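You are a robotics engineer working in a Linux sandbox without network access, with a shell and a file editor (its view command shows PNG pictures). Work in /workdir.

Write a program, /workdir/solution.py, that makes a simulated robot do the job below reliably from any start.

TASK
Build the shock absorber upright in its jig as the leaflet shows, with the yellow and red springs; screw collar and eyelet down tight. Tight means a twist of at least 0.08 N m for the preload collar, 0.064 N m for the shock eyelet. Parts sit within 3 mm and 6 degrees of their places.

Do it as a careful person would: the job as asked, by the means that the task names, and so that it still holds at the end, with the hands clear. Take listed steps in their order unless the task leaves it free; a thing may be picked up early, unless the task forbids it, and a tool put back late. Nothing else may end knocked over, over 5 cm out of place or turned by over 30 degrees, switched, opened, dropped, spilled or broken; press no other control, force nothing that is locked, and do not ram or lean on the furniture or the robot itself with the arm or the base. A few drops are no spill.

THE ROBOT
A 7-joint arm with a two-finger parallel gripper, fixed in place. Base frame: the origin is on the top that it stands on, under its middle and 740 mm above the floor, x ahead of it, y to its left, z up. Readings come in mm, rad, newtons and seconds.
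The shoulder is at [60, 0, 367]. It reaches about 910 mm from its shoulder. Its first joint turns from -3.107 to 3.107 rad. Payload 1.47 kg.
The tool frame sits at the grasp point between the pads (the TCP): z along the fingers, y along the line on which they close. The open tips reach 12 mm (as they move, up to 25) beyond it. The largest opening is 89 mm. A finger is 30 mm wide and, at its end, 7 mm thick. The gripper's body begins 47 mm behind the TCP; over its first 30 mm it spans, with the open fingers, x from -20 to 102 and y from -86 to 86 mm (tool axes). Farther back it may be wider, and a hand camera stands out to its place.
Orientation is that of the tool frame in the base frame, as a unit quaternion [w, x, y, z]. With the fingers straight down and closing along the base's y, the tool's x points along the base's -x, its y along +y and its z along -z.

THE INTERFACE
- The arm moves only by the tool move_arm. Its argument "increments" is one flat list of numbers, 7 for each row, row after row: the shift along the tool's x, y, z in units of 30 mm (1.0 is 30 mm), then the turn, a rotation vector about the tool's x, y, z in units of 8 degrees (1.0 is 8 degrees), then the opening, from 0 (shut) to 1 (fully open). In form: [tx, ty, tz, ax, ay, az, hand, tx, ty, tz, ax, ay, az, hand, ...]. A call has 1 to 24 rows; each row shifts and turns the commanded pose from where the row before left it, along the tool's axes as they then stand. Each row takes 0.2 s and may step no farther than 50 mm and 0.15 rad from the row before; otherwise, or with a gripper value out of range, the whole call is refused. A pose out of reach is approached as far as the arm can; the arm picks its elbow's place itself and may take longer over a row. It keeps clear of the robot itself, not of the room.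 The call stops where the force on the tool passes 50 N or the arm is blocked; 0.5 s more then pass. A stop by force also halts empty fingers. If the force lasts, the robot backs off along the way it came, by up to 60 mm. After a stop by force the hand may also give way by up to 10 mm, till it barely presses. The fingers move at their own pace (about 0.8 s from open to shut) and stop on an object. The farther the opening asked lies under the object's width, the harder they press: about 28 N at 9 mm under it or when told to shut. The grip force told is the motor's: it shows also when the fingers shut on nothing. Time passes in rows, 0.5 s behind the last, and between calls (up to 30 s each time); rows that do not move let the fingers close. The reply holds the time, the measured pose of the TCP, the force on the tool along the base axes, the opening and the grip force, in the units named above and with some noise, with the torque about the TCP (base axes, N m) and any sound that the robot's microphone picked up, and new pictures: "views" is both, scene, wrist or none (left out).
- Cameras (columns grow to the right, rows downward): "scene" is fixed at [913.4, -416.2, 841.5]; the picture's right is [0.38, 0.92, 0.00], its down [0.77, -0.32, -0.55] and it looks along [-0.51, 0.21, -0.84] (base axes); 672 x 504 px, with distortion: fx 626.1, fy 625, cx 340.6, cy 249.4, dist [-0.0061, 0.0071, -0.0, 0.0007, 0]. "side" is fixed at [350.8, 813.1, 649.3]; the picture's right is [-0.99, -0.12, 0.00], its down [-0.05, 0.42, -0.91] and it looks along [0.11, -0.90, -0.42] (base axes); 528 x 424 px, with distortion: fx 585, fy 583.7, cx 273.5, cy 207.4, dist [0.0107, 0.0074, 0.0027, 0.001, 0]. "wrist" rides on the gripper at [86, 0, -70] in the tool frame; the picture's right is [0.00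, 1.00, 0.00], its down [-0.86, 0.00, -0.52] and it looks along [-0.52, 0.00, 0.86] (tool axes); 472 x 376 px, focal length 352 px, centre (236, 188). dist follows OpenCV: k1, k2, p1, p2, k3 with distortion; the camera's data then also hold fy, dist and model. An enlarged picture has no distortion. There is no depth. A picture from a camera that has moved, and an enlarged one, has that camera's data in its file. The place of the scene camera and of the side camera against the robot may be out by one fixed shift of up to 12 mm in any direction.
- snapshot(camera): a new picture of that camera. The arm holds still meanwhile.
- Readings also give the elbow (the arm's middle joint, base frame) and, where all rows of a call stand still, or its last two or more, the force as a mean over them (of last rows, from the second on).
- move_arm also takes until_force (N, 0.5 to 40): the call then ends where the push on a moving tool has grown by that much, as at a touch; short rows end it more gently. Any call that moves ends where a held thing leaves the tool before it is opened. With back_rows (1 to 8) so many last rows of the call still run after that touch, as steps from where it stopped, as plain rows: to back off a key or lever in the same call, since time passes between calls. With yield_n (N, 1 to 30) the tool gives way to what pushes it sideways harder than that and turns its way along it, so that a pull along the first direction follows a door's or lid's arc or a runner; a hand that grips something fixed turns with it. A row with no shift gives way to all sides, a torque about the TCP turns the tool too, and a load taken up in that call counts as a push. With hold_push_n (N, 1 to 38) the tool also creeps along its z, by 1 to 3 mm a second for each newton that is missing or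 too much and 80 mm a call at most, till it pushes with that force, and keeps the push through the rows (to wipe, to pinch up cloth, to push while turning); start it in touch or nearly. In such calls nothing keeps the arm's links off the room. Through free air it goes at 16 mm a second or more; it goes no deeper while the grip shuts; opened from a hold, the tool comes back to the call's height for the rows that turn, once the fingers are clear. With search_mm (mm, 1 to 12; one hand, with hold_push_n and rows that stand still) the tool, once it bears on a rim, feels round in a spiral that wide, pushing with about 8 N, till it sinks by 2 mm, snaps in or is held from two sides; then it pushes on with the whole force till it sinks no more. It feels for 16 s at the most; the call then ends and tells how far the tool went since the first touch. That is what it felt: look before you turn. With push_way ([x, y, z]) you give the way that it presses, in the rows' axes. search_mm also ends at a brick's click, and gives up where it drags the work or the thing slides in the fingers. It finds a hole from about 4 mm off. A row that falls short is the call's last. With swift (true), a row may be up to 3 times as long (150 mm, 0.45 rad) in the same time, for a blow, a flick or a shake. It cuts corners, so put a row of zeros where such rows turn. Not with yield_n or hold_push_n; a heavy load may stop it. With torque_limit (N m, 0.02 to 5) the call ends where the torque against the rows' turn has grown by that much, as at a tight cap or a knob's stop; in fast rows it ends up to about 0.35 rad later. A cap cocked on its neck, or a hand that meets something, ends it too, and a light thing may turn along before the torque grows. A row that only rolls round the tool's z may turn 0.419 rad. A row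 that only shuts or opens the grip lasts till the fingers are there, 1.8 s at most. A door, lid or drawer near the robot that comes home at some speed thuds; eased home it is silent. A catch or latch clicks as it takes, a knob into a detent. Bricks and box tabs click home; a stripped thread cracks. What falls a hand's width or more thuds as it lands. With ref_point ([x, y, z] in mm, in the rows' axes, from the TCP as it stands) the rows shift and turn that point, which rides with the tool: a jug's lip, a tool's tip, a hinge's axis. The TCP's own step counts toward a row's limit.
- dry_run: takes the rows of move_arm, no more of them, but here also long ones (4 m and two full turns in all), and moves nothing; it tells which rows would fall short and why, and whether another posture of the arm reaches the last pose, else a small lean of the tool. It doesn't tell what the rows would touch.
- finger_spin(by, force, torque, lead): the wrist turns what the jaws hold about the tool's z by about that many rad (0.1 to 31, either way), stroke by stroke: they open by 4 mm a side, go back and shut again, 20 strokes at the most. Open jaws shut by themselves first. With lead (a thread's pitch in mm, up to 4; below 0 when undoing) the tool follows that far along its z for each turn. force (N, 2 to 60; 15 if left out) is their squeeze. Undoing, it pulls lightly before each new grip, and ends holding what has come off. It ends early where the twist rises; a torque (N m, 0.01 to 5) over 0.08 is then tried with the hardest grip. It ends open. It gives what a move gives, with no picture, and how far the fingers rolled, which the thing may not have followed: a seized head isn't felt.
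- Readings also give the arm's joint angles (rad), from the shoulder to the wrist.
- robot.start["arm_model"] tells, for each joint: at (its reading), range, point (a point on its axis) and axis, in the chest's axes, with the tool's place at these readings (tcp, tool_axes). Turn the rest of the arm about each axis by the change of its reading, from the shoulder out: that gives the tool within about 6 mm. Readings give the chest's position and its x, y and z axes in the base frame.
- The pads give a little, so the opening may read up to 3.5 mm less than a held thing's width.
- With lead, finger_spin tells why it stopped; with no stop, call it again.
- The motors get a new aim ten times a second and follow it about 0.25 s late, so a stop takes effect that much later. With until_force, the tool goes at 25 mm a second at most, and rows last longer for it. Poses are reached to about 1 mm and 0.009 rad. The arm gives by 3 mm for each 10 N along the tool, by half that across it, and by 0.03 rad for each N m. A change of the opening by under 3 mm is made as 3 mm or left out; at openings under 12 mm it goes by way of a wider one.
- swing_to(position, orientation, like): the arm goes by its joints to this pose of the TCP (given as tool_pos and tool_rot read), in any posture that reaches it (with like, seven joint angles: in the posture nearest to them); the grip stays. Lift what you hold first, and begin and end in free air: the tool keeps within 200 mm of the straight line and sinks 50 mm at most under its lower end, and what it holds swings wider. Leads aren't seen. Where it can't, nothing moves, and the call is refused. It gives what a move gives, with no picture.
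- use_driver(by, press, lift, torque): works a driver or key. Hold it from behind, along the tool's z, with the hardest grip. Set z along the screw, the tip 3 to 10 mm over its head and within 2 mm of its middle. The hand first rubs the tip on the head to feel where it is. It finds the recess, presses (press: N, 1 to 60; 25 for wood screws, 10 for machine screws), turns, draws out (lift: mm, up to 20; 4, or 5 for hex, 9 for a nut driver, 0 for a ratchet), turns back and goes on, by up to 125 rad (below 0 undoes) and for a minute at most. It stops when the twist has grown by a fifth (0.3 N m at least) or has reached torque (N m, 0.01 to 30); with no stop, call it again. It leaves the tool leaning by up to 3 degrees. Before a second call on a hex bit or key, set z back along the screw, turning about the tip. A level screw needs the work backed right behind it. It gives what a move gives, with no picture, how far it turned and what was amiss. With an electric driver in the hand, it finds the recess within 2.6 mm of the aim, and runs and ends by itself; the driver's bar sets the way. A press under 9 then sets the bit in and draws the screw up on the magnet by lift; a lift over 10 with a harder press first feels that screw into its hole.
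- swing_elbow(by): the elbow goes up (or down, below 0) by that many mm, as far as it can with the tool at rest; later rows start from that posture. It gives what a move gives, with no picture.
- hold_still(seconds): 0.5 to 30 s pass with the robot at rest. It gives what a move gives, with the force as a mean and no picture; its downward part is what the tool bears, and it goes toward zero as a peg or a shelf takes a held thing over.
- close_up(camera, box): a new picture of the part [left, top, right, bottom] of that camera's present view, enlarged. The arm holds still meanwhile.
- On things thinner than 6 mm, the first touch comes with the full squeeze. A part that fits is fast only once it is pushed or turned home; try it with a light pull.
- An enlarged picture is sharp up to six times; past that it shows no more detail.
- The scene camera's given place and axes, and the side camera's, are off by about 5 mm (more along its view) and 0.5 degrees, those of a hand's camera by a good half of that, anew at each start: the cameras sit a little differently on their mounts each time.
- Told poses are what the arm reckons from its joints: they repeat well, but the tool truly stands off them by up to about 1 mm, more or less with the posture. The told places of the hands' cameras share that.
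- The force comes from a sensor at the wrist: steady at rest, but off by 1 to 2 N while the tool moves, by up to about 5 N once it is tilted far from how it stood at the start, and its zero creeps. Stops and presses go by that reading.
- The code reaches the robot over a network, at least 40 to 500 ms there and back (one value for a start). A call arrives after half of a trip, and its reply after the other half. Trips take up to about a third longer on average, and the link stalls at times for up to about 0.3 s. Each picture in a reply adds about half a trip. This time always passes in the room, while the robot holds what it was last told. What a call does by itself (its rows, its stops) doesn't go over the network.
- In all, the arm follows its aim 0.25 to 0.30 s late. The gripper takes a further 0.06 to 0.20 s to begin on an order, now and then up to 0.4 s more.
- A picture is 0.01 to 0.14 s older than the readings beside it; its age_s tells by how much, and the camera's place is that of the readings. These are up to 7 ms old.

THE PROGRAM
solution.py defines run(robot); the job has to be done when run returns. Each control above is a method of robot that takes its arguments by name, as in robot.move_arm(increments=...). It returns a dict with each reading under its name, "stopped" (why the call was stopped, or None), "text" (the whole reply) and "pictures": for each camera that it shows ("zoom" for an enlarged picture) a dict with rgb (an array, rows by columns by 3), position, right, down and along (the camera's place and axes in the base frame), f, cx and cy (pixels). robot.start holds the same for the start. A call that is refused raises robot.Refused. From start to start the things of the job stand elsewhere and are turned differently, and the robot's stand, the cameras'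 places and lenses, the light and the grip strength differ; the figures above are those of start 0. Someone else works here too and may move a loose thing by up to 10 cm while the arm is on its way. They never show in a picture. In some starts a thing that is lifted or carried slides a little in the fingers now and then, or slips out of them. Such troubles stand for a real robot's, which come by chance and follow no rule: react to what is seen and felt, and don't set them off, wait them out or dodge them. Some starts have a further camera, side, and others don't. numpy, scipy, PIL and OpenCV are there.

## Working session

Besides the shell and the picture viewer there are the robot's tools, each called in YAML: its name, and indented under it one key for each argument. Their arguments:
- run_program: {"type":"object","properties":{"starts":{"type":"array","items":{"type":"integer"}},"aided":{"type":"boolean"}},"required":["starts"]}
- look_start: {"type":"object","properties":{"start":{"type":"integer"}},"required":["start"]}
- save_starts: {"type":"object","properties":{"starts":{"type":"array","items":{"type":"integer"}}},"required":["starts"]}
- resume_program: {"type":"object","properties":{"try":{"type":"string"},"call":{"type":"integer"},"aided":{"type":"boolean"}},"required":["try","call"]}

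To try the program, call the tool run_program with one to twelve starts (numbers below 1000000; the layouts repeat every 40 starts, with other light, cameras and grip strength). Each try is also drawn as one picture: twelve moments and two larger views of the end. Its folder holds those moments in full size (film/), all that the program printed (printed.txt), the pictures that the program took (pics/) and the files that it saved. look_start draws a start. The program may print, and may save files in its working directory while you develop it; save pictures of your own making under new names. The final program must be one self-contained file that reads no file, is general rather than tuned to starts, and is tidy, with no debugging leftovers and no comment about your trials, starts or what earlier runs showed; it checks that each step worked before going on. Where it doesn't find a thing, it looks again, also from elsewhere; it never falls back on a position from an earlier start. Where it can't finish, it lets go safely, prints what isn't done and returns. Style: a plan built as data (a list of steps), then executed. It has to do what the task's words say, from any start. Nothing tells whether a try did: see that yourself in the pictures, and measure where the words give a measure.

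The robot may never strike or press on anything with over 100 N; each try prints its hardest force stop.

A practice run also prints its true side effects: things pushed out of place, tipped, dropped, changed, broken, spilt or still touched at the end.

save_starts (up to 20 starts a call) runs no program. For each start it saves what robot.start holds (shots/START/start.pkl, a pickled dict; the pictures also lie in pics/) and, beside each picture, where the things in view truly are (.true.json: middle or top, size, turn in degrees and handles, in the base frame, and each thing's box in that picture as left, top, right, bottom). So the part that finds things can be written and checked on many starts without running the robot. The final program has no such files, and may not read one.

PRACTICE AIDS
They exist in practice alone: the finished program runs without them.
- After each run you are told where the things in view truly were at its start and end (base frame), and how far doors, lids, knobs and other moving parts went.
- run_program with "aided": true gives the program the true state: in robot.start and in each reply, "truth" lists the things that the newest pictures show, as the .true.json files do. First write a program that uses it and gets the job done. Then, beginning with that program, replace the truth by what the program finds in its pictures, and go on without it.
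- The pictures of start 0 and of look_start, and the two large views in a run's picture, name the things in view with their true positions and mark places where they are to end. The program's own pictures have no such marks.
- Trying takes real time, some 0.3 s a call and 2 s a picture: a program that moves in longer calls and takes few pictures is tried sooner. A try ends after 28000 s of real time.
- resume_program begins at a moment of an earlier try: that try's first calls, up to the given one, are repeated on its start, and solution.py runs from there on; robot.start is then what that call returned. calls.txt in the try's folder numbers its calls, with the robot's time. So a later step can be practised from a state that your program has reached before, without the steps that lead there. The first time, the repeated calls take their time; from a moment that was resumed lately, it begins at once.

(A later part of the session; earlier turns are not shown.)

run_program:
  starts: [1,2,3,4,5,6,8,9,10,11,12,13]
  aided: true

```text
start 1: the program ran to its end; ended at 1038 s after 690 calls; force stops 0; side effects: none; picture: runs/029_start1/film.png
truly, at the start (base frame, mm): shock body middle [678.0, 186.0, 26.0], turned -90.0 degrees; short spring middle [415.0, 274.0, 22.0], turned -87.0 degrees; spring coupler middle [519.0, -21.0, 15.0], turned -38.0 degrees; long red spring middle [295.0, -12.0, 43.0], turned 62.0 degrees; spring cup middle [334.0, 251.0, 15.0], turned -134.0 degrees; preload collar middle [764.0, 254.0, 15.0], turned -180.0 degrees; shock eyelet middle [422.0, 15.0, 14.0], turned 43.0 degrees; long green spring middle [290.0, 50.0, 43.0], turned 180.0 degrees; shock kit board middle [500.0, 110.0, 12.0], turned 180.0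 degrees
truly, at the end (base frame, mm): shock body middle [500.0, 76.0, 115.0], turned -4.0 degrees; short spring middle [499.0, 77.0, 87.0], turned -113.0 degrees; spring coupler middle [500.0, 77.0, 107.0], turned 34.0 degrees; long red spring middle [499.0, 77.0, 145.0], turned 89.0 degrees; spring cup middle [500.0, 76.0, 182.0], turned -152.0 degrees; preload collar middle [500.0, 76.0, 67.0], turned 102.0 degrees; shock eyelet middle [500.0, 76.0, 207.0], turned 1.0 degrees; shock jig middle [500.0, 76.0, 28.0], turned 179.0 degrees; shock kit board middle [500.0, 110.0, 12.0], turned 180.0 degrees; shock leaflet middle [517.0, -211.0, 133.0], turned 176.0 degrees; long green spring middle [290.0, 50.0, 43.0], turned 180.0 degrees
The shock absorber is built.

start 2: the program ran to its end; ended at 1101 s after 804 calls; force stops 0; side effects: none; picture: runs/029_start2/film.png
truly, at the start (base frame, mm): shock body middle [611.0, -348.0, 26.0], turned -135.0 degrees; short spring middle [644.0, -293.0, 26.0], turned 48.0 degrees; spring coupler middle [315.0, -343.0, 15.0], turned -35.0 degrees; long red spring middle [575.0, -233.0, 43.0], turned 24.0 degrees; spring cup middle [277.0, -115.0, 15.0], turned -36.0 degrees; preload collar middle [534.0, -161.0, 14.0], turned 27.0 degrees; shock eyelet middle [317.0, -47.0, 14.0], turned -107.0 degrees; shock leaflet middle [222.0, -473.0, 133.0], turned 139.0 degrees; shock jig middle [407.0, -300.0, 28.0], turned 135.0 degrees; long green spring middle [240.0, -170.0, 43.0], turned 135.0 degrees; shock kit board middle [431.0, -276.0, 12.0], turned 135.0 degrees
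truly, at the end (base frame, mm): shock body middle [405.0, -299.0, 115.0], turned 131.0 degrees; short spring middle [405.0, -299.0, 87.0], turned 57.0 degrees; spring coupler middle [405.0, -299.0, 107.0], turned -41.0 degrees; long red spring middle [404.0, -299.0, 145.0], turned 17.0 degrees; spring cup middle [277.0, -115.0, 15.0], turned -36.0 degrees; preload collar middle [405.0, -299.0, 67.0], turned 10.0 degrees; shock eyelet middle [317.0, -46.0, 14.0], turned -107.0 degrees; shock leaflet middle [222.0, -473.0, 133.0], turned 139.0 degrees; long green spring middle [241.0, -169.0, 43.0], turned 135.0 degrees; shock jig middle [406.0, -299.0, 28.0], turned 131.0 degrees; shock kit board middle [431.0, -275.0, 12.0], turned 135.0 degrees
Trouble: the red spring does not sit as it should.
Trouble: the body is nowhere to be seen.
Trouble: the collar is nowhere to be seen.
Trouble: the body is nowhere to be seen.
Trouble: the body is nowhere to be seen.
Not done: stand the body in the jig; put the preload collar on; screw the preload collar down tight; put the yellow spring on; put the spring coupler on; put the red spring on; put the spring cup on; put the eyelet on; screw the eyelet down tight; take the hand away.

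start 3: the program ran to its end; ended at 1195 s after 873 calls; force stops 0; side effects: none; picture: runs/029_start3/film.png
truly, at the start (base frame, mm): shock body middle [578.0, 136.0, 26.0], turned -90.0 degrees; short spring middle [518.0, -102.0, 22.0], turned 75.0 degrees; spring coupler middle [280.0, 73.0, 15.0], turned 159.0 degrees; long red spring middle [444.0, 188.0, 43.0], turned -83.0 degrees; spring cup middle [269.0, -43.0, 15.0], turned -46.0 degrees; preload collar middle [321.0, 200.0, 15.0], turned -41.0 degrees; shock eyelet middle [166.0, 219.0, 10.0], turned 58.0 degrees; shock jig middle [400.0, 25.0, 28.0], turned 180.0 degrees; shock kit board middle [400.0, 60.0, 12.0], turned 180.0 degrees; shock leaflet middle [416.0, -253.0, 133.0], turned -177.0 degrees; long green spring middle [190.0, 0.0, 43.0], turned 180.0 degrees
truly, at the end (base frame, mm): shock body middle [400.0, 26.0, 115.0], turned 176.0 degrees; short spring middle [401.0, 27.0, 87.0], turned 62.0 degrees; spring coupler middle [401.0, 26.0, 107.0], turned 167.0 degrees; long red spring middle [402.0, 26.0, 145.0], turned -126.0 degrees; spring cup middle [401.0, 26.0, 182.0], turned 100.0 degrees; preload collar middle [400.0, 26.0, 67.0], turned -41.0 degrees; shock eyelet middle [400.0, 26.0, 207.0], turned 2.0 degrees; shock jig middle [400.0, 26.0, 28.0], turned 179.0 degrees; shock kit board middle [400.0, 60.0, 12.0], turned 180.0 degrees; shock leaflet middle [416.0, -253.0, 133.0], turned -177.0 degrees; long green spring middle [190.0, 0.0, 43.0], turned 180.0 degrees
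Trouble: the arm finds no way to get there.
The shock absorber is built.

start 4: the program ran to its end; ended at 1389 s after 868 calls; force stops 0; side effects: none; picture: runs/029_start4/film.png
truly, at the start (base frame, mm): shock body middle [678.0, 136.0, 26.0], turned -90.0 degrees; short spring middle [608.0, 225.0, 22.0], turned -148.0 degrees; spring coupler middle [564.0, -103.0, 11.0], turned -34.0 degrees; long red spring middle [695.0, -78.0, 43.0], turned 80.0 degrees; spring cup middle [368.0, 51.0, 15.0], turned 123.0 degrees; preload collar middle [650.0, 46.0, 15.0], turned -171.0 degrees; shock eyelet middle [448.0, 223.0, 8.0], turned 61.0 degrees; shock kit board middle [500.0, 60.0, 12.0], turned 180.0 degrees; long green spring middle [290.0, 0.0, 43.0], turned 180.0 degrees; shock jig middle [500.0, 25.0, 28.0], turned 180.0 degrees
truly, at the end (base frame, mm): shock body middle [500.0, 25.0, 115.0], turned 176.0 degrees; short spring middle [500.0, 25.0, 87.0], turned 173.0 degrees; spring coupler middle [501.0, 26.0, 107.0], turned -10.0 degrees; long red spring middle [501.0, 26.0, 145.0], turned 100.0 degrees; spring cup middle [500.0, 25.0, 182.0], turned 74.0 degrees; preload collar middle [500.0, 25.0, 67.0], turned -176.0 degrees; shock eyelet middle [500.0, 25.0, 207.0], turned 1.0 degrees; shock jig middle [500.0, 25.0, 28.0], turned 179.0 degrees; shock kit board middle [500.0, 60.0, 12.0], turned 180.0 degrees; shock leaflet middle [540.0, -289.0, 133.0], turned -178.0 degrees; long green spring middle [290.0, 0.0, 43.0], turned 180.0 degrees
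Trouble: the yellow spring does not go down on to its seat.
The shock absorber is built.

start 5: the program ran to its end; ended at 1202 s after 699 calls; force stops 0; side effects: none; picture: runs/029_start5/film.png
truly, at the start (base frame, mm): shock body middle [578.0, 186.0, 26.0], turned -90.0 degrees; short spring middle [608.0, -30.0, 26.0], turned 171.0 degrees; spring coupler middle [535.0, 121.0, 15.0], turned 131.0 degrees; long red spring middle [199.0, 145.0, 43.0], turned -45.0 degrees; spring cup middle [487.0, -38.0, 15.0], turned 153.0 degrees; preload collar middle [230.0, 210.0, 15.0], turned -158.0 degrees; shock eyelet middle [343.0, 252.0, 14.0], turned 65.0 degrees; shock leaflet middle [376.0, -229.0, 133.0], turned 171.0 degrees; shock jig middle [400.0, 75.0, 28.0], turned 180.0 degrees; shock kit board middle [400.0, 110.0, 12.0], turned 180.0 degrees; long green spring middle [190.0, 50.0, 43.0], turned 180.0 degrees
truly, at the end (base frame, mm): shock body middle [399.0, 75.0, 115.0], turned 178.0 degrees; short spring middle [398.0, 74.0, 87.0], turned 163.0 degrees; spring coupler middle [535.0, 121.0, 15.0], turned 131.0 degrees; long red spring middle [199.0, 145.0, 43.0], turned -45.0 degrees; spring cup middle [487.0, -38.0, 15.0], turned 153.0 degrees; preload collar middle [399.0, 75.0, 67.0], turned 152.0 degrees; shock eyelet middle [343.0, 252.0, 14.0], turned 65.0 degrees; shock jig middle [398.0, 75.0, 28.0], turned 178.0 degrees; shock kit board middle [400.0, 110.0, 12.0], turned 180.0 degrees; long green spring middle [190.0, 50.0, 43.0], turned 180.0 degrees; shock leaflet middle [376.0, -229.0, 133.0], turned 171.0 degrees
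Trouble: the yellow spring does not go down on to its seat.
Trouble: the yellow spring does not sit as it should.
Trouble: there is no room to grip the collar.
Trouble: there is no room to grip the collar.
Trouble: there is no room to grip the collar.
Not done: put the preload collar on; screw the preload collar down tight; put the yellow spring on; put the spring coupler on; put the red spring on; put the spring cup on; put the eyelet on; screw the eyelet down tight; take the hand away.

start 6: the program ran to its end; ended at 1219 s after 680 calls; force stops 0; side effects: none; picture: runs/029_start6/film.png
truly, at the start (base frame, mm): shock body middle [678.0, 136.0, 26.0], turned -90.0 degrees; short spring middle [642.0, -42.0, 26.0], turned -178.0 degrees; spring coupler middle [369.0, 67.0, 15.0], turned -50.0 degrees; long red spring middle [386.0, -44.0, 43.0], turned 126.0 degrees; spring cup middle [382.0, 200.0, 15.0], turned -78.0 degrees; preload collar middle [448.0, 201.0, 15.0], turned 50.0 degrees; shock eyelet middle [555.0, 175.0, 14.0], turned -27.0 degrees
truly, at the end (base frame, mm): shock body middle [500.0, 24.0, 115.0], turned 162.0 degrees; short spring middle [500.0, 24.0, 87.0], turned -155.0 degrees; spring coupler middle [500.0, 24.0, 107.0], turned 41.0 degrees; long red spring middle [501.0, 25.0, 145.0], turned 133.0 degrees; spring cup middle [500.0, 24.0, 182.0], turned -158.0 degrees; preload collar middle [500.0, 24.0, 67.0], turned 19.0 degrees; shock eyelet middle [500.0, 24.0, 207.0], turned 1.0 degrees; shock jig middle [500.0, 24.0, 28.0], turned 165.0 degrees; shock leaflet middle [489.0, -225.0, 133.0], turned -177.0 degrees; shock kit board middle [500.0, 60.0, 12.0], turned 180.0 degrees; long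 green spring middle [290.0, 0.0, 43.0], turned 180.0 degrees
The shock absorber is built.

start 8: the program ran to its end; ended at 433 s after 261 calls; force stops 0; side effects: shock collar is still touched; picture: runs/029_start8/film.png
truly, at the start (base frame, mm): shock body middle [678.0, 286.0, 26.0], turned -90.0 degrees; short spring middle [646.0, 339.0, 26.0], turned 12.0 degrees; spring coupler middle [375.0, 214.0, 15.0], turned -176.0 degrees; long red spring middle [432.0, 17.0, 36.0], turned 171.0 degrees; spring cup middle [555.0, 348.0, 15.0], turned -70.0 degrees; preload collar middle [496.0, 85.0, 15.0], turned -97.0 degrees; shock eyelet middle [339.0, 393.0, 6.0], turned -90.0 degrees; long green spring middle [290.0, 150.0, 43.0], turned 180.0 degrees; shock jig middle [500.0, 175.0, 28.0], turned 180.0 degrees; shock kit board middle [500.0, 210.0, 12.0], turned 180.0 degrees
truly, at the end (base frame, mm): shock body middle [500.0, 175.0, 115.0], turned 0.0 degrees; short spring middle [646.0, 339.0, 26.0], turned 12.0 degrees; spring coupler middle [375.0, 214.0, 15.0], turned -176.0 degrees; long red spring middle [432.0, 17.0, 36.0], turned 171.0 degrees; spring cup middle [555.0, 348.0, 15.0], turned -70.0 degrees; preload collar middle [500.0, 175.0, 67.0], turned 50.0 degrees; shock eyelet middle [339.0, 393.0, 6.0], turned -90.0 degrees; shock jig middle [500.0, 174.0, 28.0], turned 180.0 degrees; shock kit board middle [500.0, 210.0, 12.0], turned 180.0 degrees; long green spring middle [290.0, 150.0, 43.0], turned 180.0 degrees; shock leaflet middle [568.0, -91.0, 133.0], turned -179.0 degrees
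CRASH ^^^^^^^^^^^^^^^^^^^^^^^^^^^^^^^^^^^^^^^^^^^^^^^^^^^^^^^^^^^^^^^^^^^^^^^^^^^^^^^^^^^^^^^^^
  File "solution.py", line 959, in follow
    self.note(self.robot.move_arm(increments=increments, **options))
              ~~~~~~~~~~~~~~~~~~~^^^^^^^^^^^^^^^^^^^^^^^^^^^^^^^^^^
  File "solution.py", line 1833, in call
    try: o=f(**kw)
           ~^^^^^^
           ~~~~~~~~~~~~^^
Refused: row 1 steps farther than a row can; nothing moved

start 9: the program ran to its end; ended at 981 s after 701 calls; force stops 0; side effects: none; picture: runs/029_start9/film.png
truly, at the start (base frame, mm): shock body middle [678.0, 186.0, 26.0], turned -90.0 degrees; short spring middle [730.0, 13.0, 26.0], turned 149.0 degrees; spring coupler middle [661.0, 6.0, 15.0], turned -169.0 degrees; long red spring middle [395.0, -73.0, 24.0], turned -129.0 degrees; spring cup middle [451.0, 257.0, 15.0], turned 54.0 degrees; preload collar middle [491.0, -19.0, 15.0], turned 53.0 degrees; shock eyelet middle [553.0, -12.0, 14.0], turned 106.0 degrees; long green spring middle [290.0, 50.0, 43.0], turned 180.0 degrees; shock jig middle [500.0, 75.0, 28.0], turned 180.0 degrees; shock kit board middle [500.0, 110.0, 12.0], turned 180.0 degrees
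truly, at the end (base frame, mm): shock body middle [499.0, 75.0, 115.0], turned -3.0 degrees; short spring middle [499.0, 75.0, 87.0], turned -148.0 degrees; spring coupler middle [499.0, 76.0, 107.0], turned 156.0 degrees; long red spring middle [500.0, 76.0, 145.0], turned 80.0 degrees; spring cup middle [499.0, 76.0, 182.0], turned -10.0 degrees; preload collar middle [499.0, 75.0, 67.0], turned 63.0 degrees; shock eyelet middle [499.0, 75.0, 207.0], turned -178.0 degrees; shock jig middle [499.0, 75.0, 28.0], turned 179.0 degrees; shock kit board middle [500.0, 110.0, 12.0], turned 180.0 degrees; shock leaflet middle [600.0, -218.0, 133.0], turned 176.0 degrees; long green spring middle [290.0, 50.0, 43.0], turned 180.0 degrees
The shock absorber is built.

start 10: the program ran to its end; ended at 1151 s after 696 calls; force stops 0; side effects: none; picture: runs/029_start10/film.png
truly, at the start (base frame, mm): shock body middle [678.0, 286.0, 26.0], turned -90.0 degrees; short spring middle [649.0, 48.0, 22.0], turned 29.0 degrees; spring coupler middle [507.0, 67.0, 15.0], turned 63.0 degrees; long red spring middle [535.0, 320.0, 43.0], turned -29.0 degrees; spring cup middle [240.0, 279.0, 15.0], turned 6.0 degrees; preload collar middle [689.0, 348.0, 15.0], turned 27.0 degrees; shock eyelet middle [481.0, 341.0, 14.0], turned 13.0 degrees; long green spring middle [290.0, 150.0, 43.0], turned 180.0 degrees; shock kit board middle [500.0, 210.0, 12.0], turned 180.0 degrees; shock jig middle [500.0, 175.0, 28.0], turned 180.0 degrees
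truly, at the end (base frame, mm): shock body middle [501.0, 176.0, 115.0], turned -4.0 degrees; short spring middle [501.0, 176.0, 87.0], turned 47.0 degrees; spring coupler middle [501.0, 175.0, 107.0], turned 102.0 degrees; long red spring middle [502.0, 174.0, 145.0], turned -22.0 degrees; spring cup middle [501.0, 175.0, 182.0], turned -39.0 degrees; preload collar middle [501.0, 176.0, 67.0], turned 52.0 degrees; shock eyelet middle [501.0, 176.0, 207.0], turned -179.0 degrees; shock jig middle [501.0, 176.0, 28.0], turned 178.0 degrees; shock kit board middle [500.0, 210.0, 12.0], turned 180.0 degrees; long green spring middle [290.0, 150.0, 43.0], turned 180.0 degrees; shock leaflet middle [565.0, -132.0, 133.0], turned -177.0 degrees
The shock absorber is built.

start 11: the program ran to its end; ended at 1206 s after 924 calls; force stops 0; side effects: none; picture: runs/029_start11/film.png
truly, at the start (base frame, mm): shock body middle [678.0, 86.0, 26.0], turned -90.0 degrees; short spring middle [395.0, -131.0, 26.0], turned 151.0 degrees; spring coupler middle [689.0, -100.0, 15.0], turned 127.0 degrees; long red spring middle [264.0, 81.0, 43.0], turned -129.0 degrees; spring cup middle [305.0, -125.0, 15.0], turned 56.0 degrees; preload collar middle [500.0, 132.0, 15.0], turned -127.0 degrees; shock eyelet middle [433.0, 174.0, 6.0], turned -79.0 degrees; long green spring middle [290.0, -50.0, 43.0], turned 180.0 degrees; shock jig middle [500.0, -25.0, 28.0], turned 180.0 degrees; shock kit board middle [500.0, 10.0, 12.0], turned 180.0 degrees
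truly, at the end (base frame, mm): shock body middle [501.0, -25.0, 115.0], turned 177.0 degrees; short spring middle [501.0, -25.0, 87.0], turned -177.0 degrees; spring coupler middle [501.0, -25.0, 107.0], turned 156.0 degrees; long red spring middle [502.0, -26.0, 145.0], turned -1.0 degrees; spring cup middle [501.0, -25.0, 182.0], turned 148.0 degrees; preload collar middle [501.0, -25.0, 67.0], turned -147.0 degrees; shock eyelet middle [501.0, -25.0, 207.0], turned -179.0 degrees; shock jig middle [501.0, -25.0, 28.0], turned 179.0 degrees; shock kit board middle [500.0, 10.0, 12.0], turned 180.0 degrees; shock leaflet middle [391.0, -308.0, 133.0], turned 176.0 degrees; long green spring middle [290.0, -50.0, 43.0], turned 180.0 degrees
Trouble: the arm finds no way to get there.
The shock absorber is built.

start 12: the program ran to its end; ended at 450 s after 276 calls; force stops 0; side effects: shock collar is still touched; picture: runs/029_start12/film.png
truly, at the start (base frame, mm): shock body middle [678.0, 286.0, 26.0], turned -90.0 degrees; short spring middle [659.0, 68.0, 26.0], turned -109.0 degrees; spring coupler middle [482.0, 349.0, 15.0], turned -9.0 degrees; long red spring middle [507.0, 22.0, 18.0], turned 3.0 degrees; spring cup middle [238.0, 299.0, 15.0], turned -118.0 degrees; preload collar middle [386.0, 370.0, 12.0], turned 99.0 degrees; shock eyelet middle [295.0, 240.0, 14.0], turned -24.0 degrees; long green spring middle [290.0, 150.0, 43.0], turned 180.0 degrees; shock jig middle [500.0, 175.0, 28.0], turned 180.0 degrees; shock kit board middle [500.0, 210.0, 12.0], turned 180.0 degrees; shock leaflet middle [582.0, -122.0, 133.0], turned 177.0 degrees
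truly, at the end (base frame, mm): shock body middle [499.0, 175.0, 115.0], turned -2.0 degrees; short spring middle [659.0, 68.0, 26.0], turned -109.0 degrees; spring coupler middle [482.0, 349.0, 15.0], turned -9.0 degrees; long red spring middle [507.0, 22.0, 18.0], turned 3.0 degrees; spring cup middle [238.0, 299.0, 15.0], turned -118.0 degrees; preload collar middle [499.0, 175.0, 67.0], turned 102.0 degrees; shock eyelet middle [295.0, 240.0, 14.0], turned -24.0 degrees; shock jig middle [499.0, 175.0, 28.0], turned 180.0 degrees; shock kit board middle [500.0, 210.0, 12.0], turned 180.0 degrees; long green spring middle [290.0, 150.0, 43.0], turned 180.0 degrees; shock leaflet middle [582.0, -122.0, 133.0], turned 177.0 degrees
CRASH ^^^^^^^^^^^^^^^^^^^^^^^^^^^^^^^^^^^^^^^^^^^^^^^^^^^^^^^^^^^^^^^^^^^^^^^^^^^^^^^^^^^^^^^^^
  File "solution.py", line 959, in follow
    self.note(self.robot.move_arm(increments=increments, **options))
              ~~~~~~~~~~~~~~~~~~~^^^^^^^^^^^^^^^^^^^^^^^^^^^^^^^^^^
  File "solution.py", line 1833, in call
    try: o=f(**kw)
           ~^^^^^^
           ~~~~~~~~~~~~^^
Refused: row 1 steps farther than a row can; nothing moved

start 13: the program ran to its end; ended at 1101 s after 665 calls; force stops 0; side effects: none; picture: runs/029_start13/film.png
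truly, at the start (base frame, mm): shock body middle [628.0, 186.0, 26.0], turned -90.0 degrees; short spring middle [681.0, 50.0, 26.0], turned 52.0 degrees; spring coupler middle [607.0, 265.0, 13.0], turned -78.0 degrees; long red spring middle [350.0, 22.0, 43.0], turned -40.0 degrees; spring cup middle [536.0, 267.0, 12.0], turned 120.0 degrees; preload collar middle [659.0, 124.0, 15.0], turned 154.0 degrees; shock eyelet middle [432.0, 244.0, 14.0], turned 80.0 degrees; long green spring middle [240.0, 50.0, 43.0], turned 180.0 degrees; shock kit board middle [450.0, 110.0, 12.0], turned 180.0 degrees; shock jig middle [450.0, 75.0, 28.0], turned 180.0 degrees
truly, at the end (base frame, mm): shock body middle [450.0, 75.0, 115.0], turned -3.0 degrees; short spring middle [450.0, 75.0, 87.0], turned 91.0 degrees; spring coupler middle [451.0, 75.0, 107.0], turned -66.0 degrees; long red spring middle [451.0, 75.0, 145.0], turned -43.0 degrees; spring cup middle [450.0, 75.0, 182.0], turned 157.0 degrees; preload collar middle [450.0, 75.0, 67.0], turned 123.0 degrees; shock eyelet middle [450.0, 75.0, 207.0], turned 2.0 degrees; shock jig middle [450.0, 75.0, 28.0], turned 179.0 degrees; shock kit board middle [450.0, 110.0, 12.0], turned 180.0 degrees; long green spring middle [240.0, 50.0, 43.0], turned 180.0 degrees; shock leaflet middle [357.0, -215.0, 133.0], turned 169.0 degrees
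The shock absorber is built.
```

```bash
cd /workdir && ls && wc -l src/*.py && ls runs | tail -30
```

```text
base.py
build.py
dev
fv.py
lg.sh
lib.py
off.py
par.sh
pics
plan_test.py
runs
shots
show.sh
solution.py
src
start0
tmp
tools.py
  108 src/10_geometry.py
  173 src/20_shapes.py
   66 src/25_models.py
  232 src/30_vision.py
  180 src/35_search.py
   55 src/40_kinematics.py
   95 src/45_world.py
  233 src/50_arm.py
  158 src/60_scout.py
   92 src/70_grips.py
  374 src/80_worker.py
   48 src/90_plan.py
 1814 total
022_start52
022_start53
022_start60
022_start66
022_start67
022_start72
022_start74
022_start76
023_start0
023_start7
024_start0
024_start7
025_start0
025_start7
026_start0
027_start5
028_start0
028_start7
029_start1
029_start10
029_start11
029_start12
029_start13
029_start2
029_start3
029_start4
029_start5
029_start6
029_start8
029_start9
```

```bash
cd /workdir && cat src/00*.py 2>/dev/null; cat src/10_geometry.py src/45_world.py src/50_arm.py
```

```text
import contextlib
import copy
import functools
import itertools
import operator
from dataclasses import dataclass, replace

import cv2
import numpy as np
from scipy import ndimage
from scipy.spatial import cKDTree
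from scipy.spatial.transform import Rotation

# Units: millimetres, radians, newtons. A pose is a 4 x 4 matrix in the base frame.
X, Y, Z = np.eye(3)
DEG = np.pi / 180
BOARD_TOP = 8.0
FULL_OPENING = 89.0


class Trouble(Exception):
    """A step did not go as it should."""


# ---------------------------------------------------------------- geometry

def norm(v):
    return np.linalg.norm(v, axis=-1)


def unit(v):
    v = np.asarray(v, float)
    return v / np.maximum(norm(v), 1e-12)[..., None]


def heading(angle):
    return np.stack([np.cos(angle), np.sin(angle), np.zeros_like(angle)], -1)


def wrap(angle, period=2 * np.pi):
    return (angle + period / 2) % period - period / 2


def pose(position=(0, 0, 0), rotation=np.eye(3)):
    out = np.eye(4)
    out[:3, :3], out[:3, 3] = rotation, position
    return out


def shift(v):
    return pose(v)


def raised_by(T, height):
    return shift(height * Z) @ T


def turn(rotvec, about=(0, 0, 0)):
    rotation = cv2.Rodrigues(np.asarray(rotvec, float))[0]
    return pose(about - rotation @ about, rotation)


def frame(position, z, x=X):
    """The pose whose z axis is z and whose x axis is as near to x as can be."""
    z = unit(z)
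    if norm(np.cross(z, x)) < 1e-6:
        x = np.roll(x, 1)
    y = unit(np.cross(z, x))
    return pose(position, np.column_stack([np.cross(y, z), y, z]))


def inverse(T):
    return pose(-T[:3, :3].T @ T[:3, 3], T[:3, :3].T)


def moved(T, points):
    return np.asarray(points, float) @ T[:3, :3].T + T[:3, 3]


def rotvec_of(T):
    return Rotation.from_matrix(T[..., :3, :3]).as_rotvec()


def angle_between(a, b):
    return np.arccos(np.clip(np.sum(unit(a) * unit(b), -1), -1, 1))


def yaw_of(T):
    return np.arctan2(T[1, 0], T[0, 0])


def gap(A, B):
    """Distance and angle between two poses."""
    return norm(A[:3, 3] - B[:3, 3]), norm(rotvec_of(inverse(A) @ B))


def halfway(A, B):
    return shift((B - A)[:3, 3] / 2) @ A @ turn(rotvec_of(inverse(A) @ B) / 2)


def between(A, B, step, step_angle):
    """Evenly spaced poses on the straight way from A (left out) to B."""
    distance, angle = gap(A, B)
    count = int(max(1, np.ceil(distance / step), np.ceil(angle / step_angle)))
    rotvec = rotvec_of(inverse(A) @ B)
    return [shift((B - A)[:3, 3] * k / count) @ A @ turn(rotvec * k / count) for k in range(1, count + 1)]


# ---------------------------------------------------------------- what stands where

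GROUND = ("table", "board")
# Heights of the parts' middles over the body's middle (the body's: over the jig's), as they come to rest.
SEATS = {"body": 87, "collar": -42.5, "yellow spring": -28.5, "coupler": -8, "red spring": 30, "cup": 67, "eyelet": 97.5}
# How far the threaded parts go down from there.
TRAVEL = {"collar": 6, "eyelet": 5}
REVERSIBLE = ("yellow spring", "red spring", "coupler")


def base_of(name):
    return "jig" if name == "body" else "body"


def way_on(name):
    """How far above its seat a part is just clear of the jig or of the rod."""
    return SHAPES[base_of(name)].high[2] - SEATS[name] - SHAPES[name].low[2]


class World:
    """The poses of all things as last seen, the stack of the assembled ones from the jig up, and which are tight."""

    def __init__(self):
        self.poses = {"table": np.eye(4), "stand": np.eye(4)}
        self.stack = ["jig"]
        self.tight = set()

    def move(self, name, T):
        """Notes a thing's new pose; what is stacked on it goes along."""
        if name in self.stack and name in self.poses:
            change = T @ inverse(self.poses[name])
            for upper in self.stack[self.stack.index(name) + 1:]:
                self.poses[upper] = change @ self.poses[upper]
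        self.poses[name] = T

    def seat(self, name):
        T = self.poses[base_of(name)] @ shift(SEATS[name] * Z)
        return frame(T[:3, 3], T[:3, 2], self.poses["jig"][:3, 0])

    def seating_error(self, name):
        """How far a part is beside and above its seat, and how much it leans."""
        T = inverse(self.seat(name)) @ self.poses[name]
        lean = angle_between(T[:3, 2], Z)
        return norm(T[:2, 3]), T[2, 3], min(lean, np.pi - lean) if name in REVERSIBLE else lean

    def is_seated(self, name):
        beside, above, lean = self.seating_error(name)
        return beside < 7 and -2.5 - TRAVEL.get(name, 0) < above < 2.2 and lean < 4.5 * DEG

    def is_on_the_stack(self, name):
        beside, above, _ = self.seating_error(name)
        return beside < 15 and above > -12

    def things(self, without=()):
        return [(SHAPES[name], T) for name, T in self.poses.items() if name not in without]

    def screens(self, without, point=None, within=130):
        """The things that may hide others, or those of them near a point."""
        return [(shape, T) for shape, T in self.things((*without, *GROUND))
                if point is None or shape.distance(moved(inverse(T), point)) < within]

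    def clearance(self, points, needs, without=(), enough=20.0):
        """The least room (at most `enough`) that each set of points (sets x points x 3) has to spare."""
        room = np.full(len(points), enough)
        owner = np.repeat(np.arange(len(points)), points.shape[1])
        needs, points = np.tile(needs, len(points)), points.reshape(-1, 3)
        for shape, T in self.things(without):
            top = T[2, 3] + np.maximum(T[2, :3] * shape.low, T[2, :3] * shape.high).sum()
            near = np.flatnonzero(points[:, 2] - needs < top + enough)
            local = moved(inverse(T), points[near])
            close = np.maximum(shape.low - local, local - shape.high).max(1) - needs[near] < enough
            near = near[close]
            np.minimum.at(room, owner[near], shape.distance(local[close]) - needs[near])
        return room

    def hand_clearance(self, tools, opening, without=(), load=None, enough=20.0):
        """The room round the hand, and round the points of its load, at each of the tool poses."""
        points, needs = hand_points(round(opening))
        if load is not None:
            points, needs = np.vstack([points, load]), np.r_[needs, np.zeros(len(load))]
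        tools = np.reshape(tools, (-1, 4, 4))
        placed = points @ tools[:, :3, :3].transpose(0, 2, 1) + tools[:, None, :3, 3]
        return self.clearance(placed, needs, without, enough)

    def arm_clearance(self, kinematics, postures):
        tools, joints, _ = kinematics.forward(postures)
        balls = [tools[:, :3, 3] - tools[:, :3, 2] * back for back in (205, 245)]
        balls += [joints[:, 5] + (joints[:, 3] - joints[:, 5]) * share for share in (0, 0.25, 0.5, 0.75, 1)]
        return self.clearance(np.stack(balls, 1), np.array([48, 48, 72, 66, 66, 70, 75.0]), ("stand",))

    def in_sight(self, point, eye, without=()):
        return not any(shape.hides(moved(inverse(T), [point]), moved(inverse(T), eye))[0]
                       for shape, T in self.things(without))


# ---------------------------------------------------------------- moving

class NoWay(Trouble):
    """The arm cannot get there."""


@dataclass
class Option:
    """One way to do a piece of work: the tool poses that it passes, the first in free air."""
    cost: float
    path: list
    detail: object = None
    posture: np.ndarray = None


class Arm:
    """Moves the hand clear of everything in the world, and takes the wrist camera's pictures."""

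    def __init__(self, robot, world):
        self.robot, self.world, self.lens = robot, world, Lens()
        self.kinematics = Kinematics(robot.start)
        self.note(robot.start)
        self.aim, self.opening = self.tool, min(self.width, FULL_OPENING)
        self.load = self.load_points = None
        self.blank = View(robot.start["pictures"]["wrist"], self.lens)
        self.mount = inverse(self.tool) @ self.blank.told

    def note(self, reply):
        w, x, y, z = reply["tool_rot"]
        self.tool = pose(reply["tool_pos"], Rotation.from_quat([x, y, z, w]).as_matrix())
        self.joints, self.width = np.array(reply["joint angles"]), reply["grip_width"]
        self.force = np.array(reply.get("mean force") or reply["contact_force"])
        self.torque = np.array(reply["wrist_torque"])
        self.stopped = reply["stopped"]
        if self.stopped:
            self.aim = self.tool

    def rows(self, poses):
        rows, last = [], self.aim
        for T in poses:
            step, last = inverse(last) @ T, T
            rows += [*step[:3, 3] / 30, *rotvec_of(step) / (8 * DEG), self.opening / FULL_OPENING]
        return [float(value) for value in rows]

    def follow(self, poses, **options):
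        """Passes through poses that are each a row apart. Gives why it stopped early, if it did."""
        for first in range(0, len(poses), 24):
            batch = poses[first:first + 24]
            increments, self.aim = self.rows(batch), batch[-1]
            self.note(self.robot.move_arm(increments=increments, **options))
            self.check_load()
            if self.stopped:
                return self.stopped
        return None

    def go(self, *goals, step=35, step_angle=0.13, **options):
        """Goes straight from goal to goal."""
        return self.follow([T for A, B in zip((self.aim, *goals), goals) for T in between(A, B, step, step_angle)],
                           **options)

    def go_freely(self, *goals, **options):
        """Goes through free air. Half of what it misses the goal by is made up for in the next move."""
        if self.go(*goals, **options):
            raise Trouble(f"the arm was stopped: {self.stopped}")
        self.aim = halfway(self.aim, self.tool)

    def rise_to(self, height):
        self.go_freely(shift(max(height - self.aim[2, 3], 0) * Z) @ self.aim)

    def set_opening(self, opening):
        self.opening = float(np.clip(opening, 0, FULL_OPENING))
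        self.follow([self.aim] * 2)

    def carry(self, name, in_hand=None):
        """Notes which part the fingers hold, if any, and its pose in the tool frame."""
        self.load = name and (name, in_hand)
        self.load_points = name and moved(in_hand, SHAPES[name].surface(6))

    def check_load(self):
        if self.load and self.width < 5:
            name = self.load[0]
            self.carry(None)
            raise Trouble(f"the {name} slipped out of the fingers")

    def room_at(self, tools):
        """The room round the hand as it is now, were it at these poses."""
        return self.world.hand_clearance(tools, self.width, load=self.load_points)

    def reaches(self, goals):
        """Whether the robot itself finds the straight ways through these goals within reach."""
        poses = [T for A, B in zip((self.aim, *goals), goals) for T in between(A, B, 150, 0.5)]
        return not self.robot.dry_run(increments=self.rows(poses[:24])).get("would fall short")

    def rank(self, options):
        """The options that the arm can carry out, each with its first posture, cheapest first."""
        if not options:
            return []
        kinematics = self.kinematics
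        paths = np.array([option.path for option in options])
        bearing = np.arctan2(paths[:, 0, 1, 3], paths[:, 0, 0, 3] - kinematics.points[0, 0])
        seeds = [np.tile(self.joints, (len(options), 1))]
        for forearm, wrist, roll in ((0, 1.1, 0), (0, 1.1, 3), (1.5, 0.9, 0), (-1.5, 0.9, 0), (0, -0.7, 0), (3, -0.7, 0)):
            seeds.append(np.column_stack([bearing, np.tile([0.2, 0, 2, forearm, wrist, roll], (len(options), 1))]))
        swivels = (0, 0.6, -0.6) if len(options) <= 50 else (0,)
        owner = np.tile(np.arange(len(options)), len(seeds) * len(swivels))
        first, good = kinematics.solve(paths[owner, 0], np.vstack(seeds * len(swivels)), 24,
                                       np.repeat(swivels, len(seeds) * len(options)))
        good &= kinematics.room(first) > 0.08
        owner, first = owner[good], first[good]
        q, strain = first, np.zeros(len(first))
        for k in range(paths.shape[1]):
            if not len(q):
                return []
            q, good = kinematics.solve(paths[owner, k], q, 5)
            room = kinematics.room(q)
            strain = np.maximum(strain, 8 * np.maximum(0.3 - room, 0) + 8 * np.maximum(0.35 - np.abs(q[:, 5]), 0)
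                                + 4 * np.maximum(q[:, 5] - 2.1, 0) + 4 * np.maximum(0.9 - q[:, 3], 0)
                                + 0.4 * (q[:, 5] < 0) + 0.5 * np.abs(q[:, 2]))
            good &= (room > 0.08) & (q[:, 3] > 0.6) & (self.world.arm_clearance(kinematics, q) > 5)
            owner, first, q, strain = owner[good], first[good], q[good], strain[good]
        costs = np.array([options[k].cost for k in owner]) + strain + 0.12 * norm(first - self.joints)
        ranked = {}
        for k in np.argsort(costs):
            option = options[owner[k]]
            ranked.setdefault(owner[k], Option(costs[k], option.path, option.detail, first[k]))
        return list(ranked.values())

    def enter(self, options):
        """Goes to the first pose of the best option that proves workable, and gives that option."""
        for option in self.rank(options)[:8]:
            if self.travel(option.posture):
                self.go_freely(option.path[0])
                if len(option.path) == 1 or self.reaches(option.path[1:]):
                    return option
        raise NoWay("the arm finds no way to get there")

    def route(self, posture, height, straight):
        """Postures on the way to another: up to a height, across (if asked, in a straight line), and down."""
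        kinematics = self.kinematics
        pieces = np.ceil(np.max(np.abs(posture - self.joints) / [0.7, 0.9, 0.9, 0.9, 1.3, 1.1, 2.0]))
        shares = np.linspace(0, 1, int(pieces) + 1)[:, None]
        postures = self.joints + shares * (posture - self.joints)
        goals = kinematics.forward(postures)[0]
        if straight:
            goals[:, :3, 3] = goals[0, :3, 3] + shares * (goals[-1] - goals[0])[:3, 3]
        goals[:, 2, 3] = np.maximum(goals[:, 2, 3], height)
        postures = np.clip(kinematics.solve(goals, postures, 10)[0], kinematics.low + 0.05, kinematics.high - 0.05)
        postures[:, 5] = np.copysign(np.maximum(np.abs(postures[:, 5]), 0.3), postures[:, 5])
        route = [self.joints]
        for q in (*postures, posture):
            if q is posture or min(norm(q - route[-1]), norm(q - posture)) > 0.06:
                route.append(q)
        return route

    def route_is_clear(self, route):
        postures = np.vstack([np.linspace(a, b, int(np.abs(b - a).max() / 0.04) + 2) for a, b in zip(route, route[1:])])
        tools = self.kinematics.forward(postures)[0]
        room = self.room_at(tools)
        from_ends = np.minimum(norm(tools[:, :3, 3] - tools[0, :3, 3]), norm(tools[:, :3, 3] - tools[-1, :3, 3]))
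        ends = min(room[0], room[-1], 15)
        return (room[-1] > 0 and np.all(room >= np.minimum(15, ends - 1 + 0.2 * from_ends))
                and tools[:, 2, 3].min() > min(tools[0, 2, 3], tools[-1, 2, 3], 150) - 10
                and self.world.arm_clearance(self.kinematics, postures).min() > 0)

    def travel(self, posture):
        """Swings to a posture, no higher than needed to stay clear. Tells whether it got there."""
        for straight, height in itertools.product((True, False), (0, 140, 190, 250, 310, 380, 460)):
            route = self.route(posture, height, straight)
            if self.route_is_clear(route):
                with contextlib.suppress(self.robot.Refused):
                    for q in route[1:]:
                        self.swing(q)
                    return True
        return False

    def swing(self, posture):
        T = self.kinematics.forward(posture)[0][0]
        x, y, z, w = Rotation.from_matrix(T[:3, :3]).as_quat()
        reply = self.robot.swing_to(position=T[:3, 3].tolist(), orientation=[float(v) for v in (w, x, y, z)],
                                    like=posture.tolist())
        self.aim = T
        self.note(reply)
        self.check_load()
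        if self.stopped:
            raise Trouble(f"the arm was stopped: {self.stopped}")

    def view_from(self, tool):
        """The wrist camera as it would stand at a pose of the tool, to foresee what it would show."""
        view = copy.copy(self.blank)
        view.told, view.tool = tool @ self.mount, tool
        view.hand = [(fingers(round(self.width)), np.eye(4))] + ([(SHAPES[self.load[0]], self.load[1])] if self.load else [])
        return view

    def picture(self, points=None, radius=0):
        """A wrist picture: the whole view, or enlarged on what lies within a radius of the points."""
        view = self.view_from(self.tool)
        if points is None:
            picture = self.robot.snapshot(camera="wrist")["pictures"]["wrist"]
        else:
            points = np.atleast_2d(points)
            uv, margin, size = view.project(points), radius / view.pixel(points)[:, None], view.size
            low, high = (uv - margin).min(0), (uv + margin).max(0)
            half = np.clip(np.max((high - low) / size) / 2, 1 / 12, 1 / 2) * size
            middle = np.clip((low + high) / 2, half, size - half)
            box = [float(value) for value in (*(middle - half), *(middle + half))]
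            picture = self.robot.close_up(camera="wrist", box=box)["pictures"]["zoom"]
        tool = self.tool.copy()
        tool[:3, 3] = picture["position"] - tool[:3, :3] @ self.mount[:3, 3]
        return View(picture, self.lens, tool, view.hand)

    def look_from(self, point, distance, slant, shun=(), without=(), rolls=None):
        """Aims the wrist camera at a point, slanted about this much and well apart from the shunned eyes."""
        options = []
        for lean in (slant, abs(slant - 17 * DEG), slant + 15 * DEG, slant + 28 * DEG):
            for bearing in np.arange(0, 360, 30) * DEG:
                way = np.sin(lean) * heading(bearing) + np.cos(lean) * Z
                eye = point + distance * way
                sides = unit(np.cross(way, heading(np.arange(4) * np.pi / 2 + 0.1)))
                if (all(angle_between(way, other - point) > 33 * DEG for other in shun)
                        and all(self.world.in_sight(point + 20 * way + 22 * side, eye, (*GROUND, *without)) for side in sides)):
                    for roll in np.arange(0, 360, 60) * DEG if rolls is None else rolls:
                        tool = frame(eye, -way, heading(roll)) @ inverse(self.mount)
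                        options.append(Option(2.5 * abs(lean - slant) + 0.6 * angle_between(tool[:3, 2], -Z), [tool]))
        options.sort(key=lambda option: option.cost + 0.3 * gap(option.path[0], self.tool)[1])
        for first in range(0, len(options), 100):
            batch = options[first:first + 100]
            room = self.room_at([option.path[0] for option in batch])
            batch = [option for option, spare in zip(batch, room) if spare >= 18]
            if self.rank(batch):
                return self.enter(batch)
        raise NoWay("the arm finds no place to look from")
```

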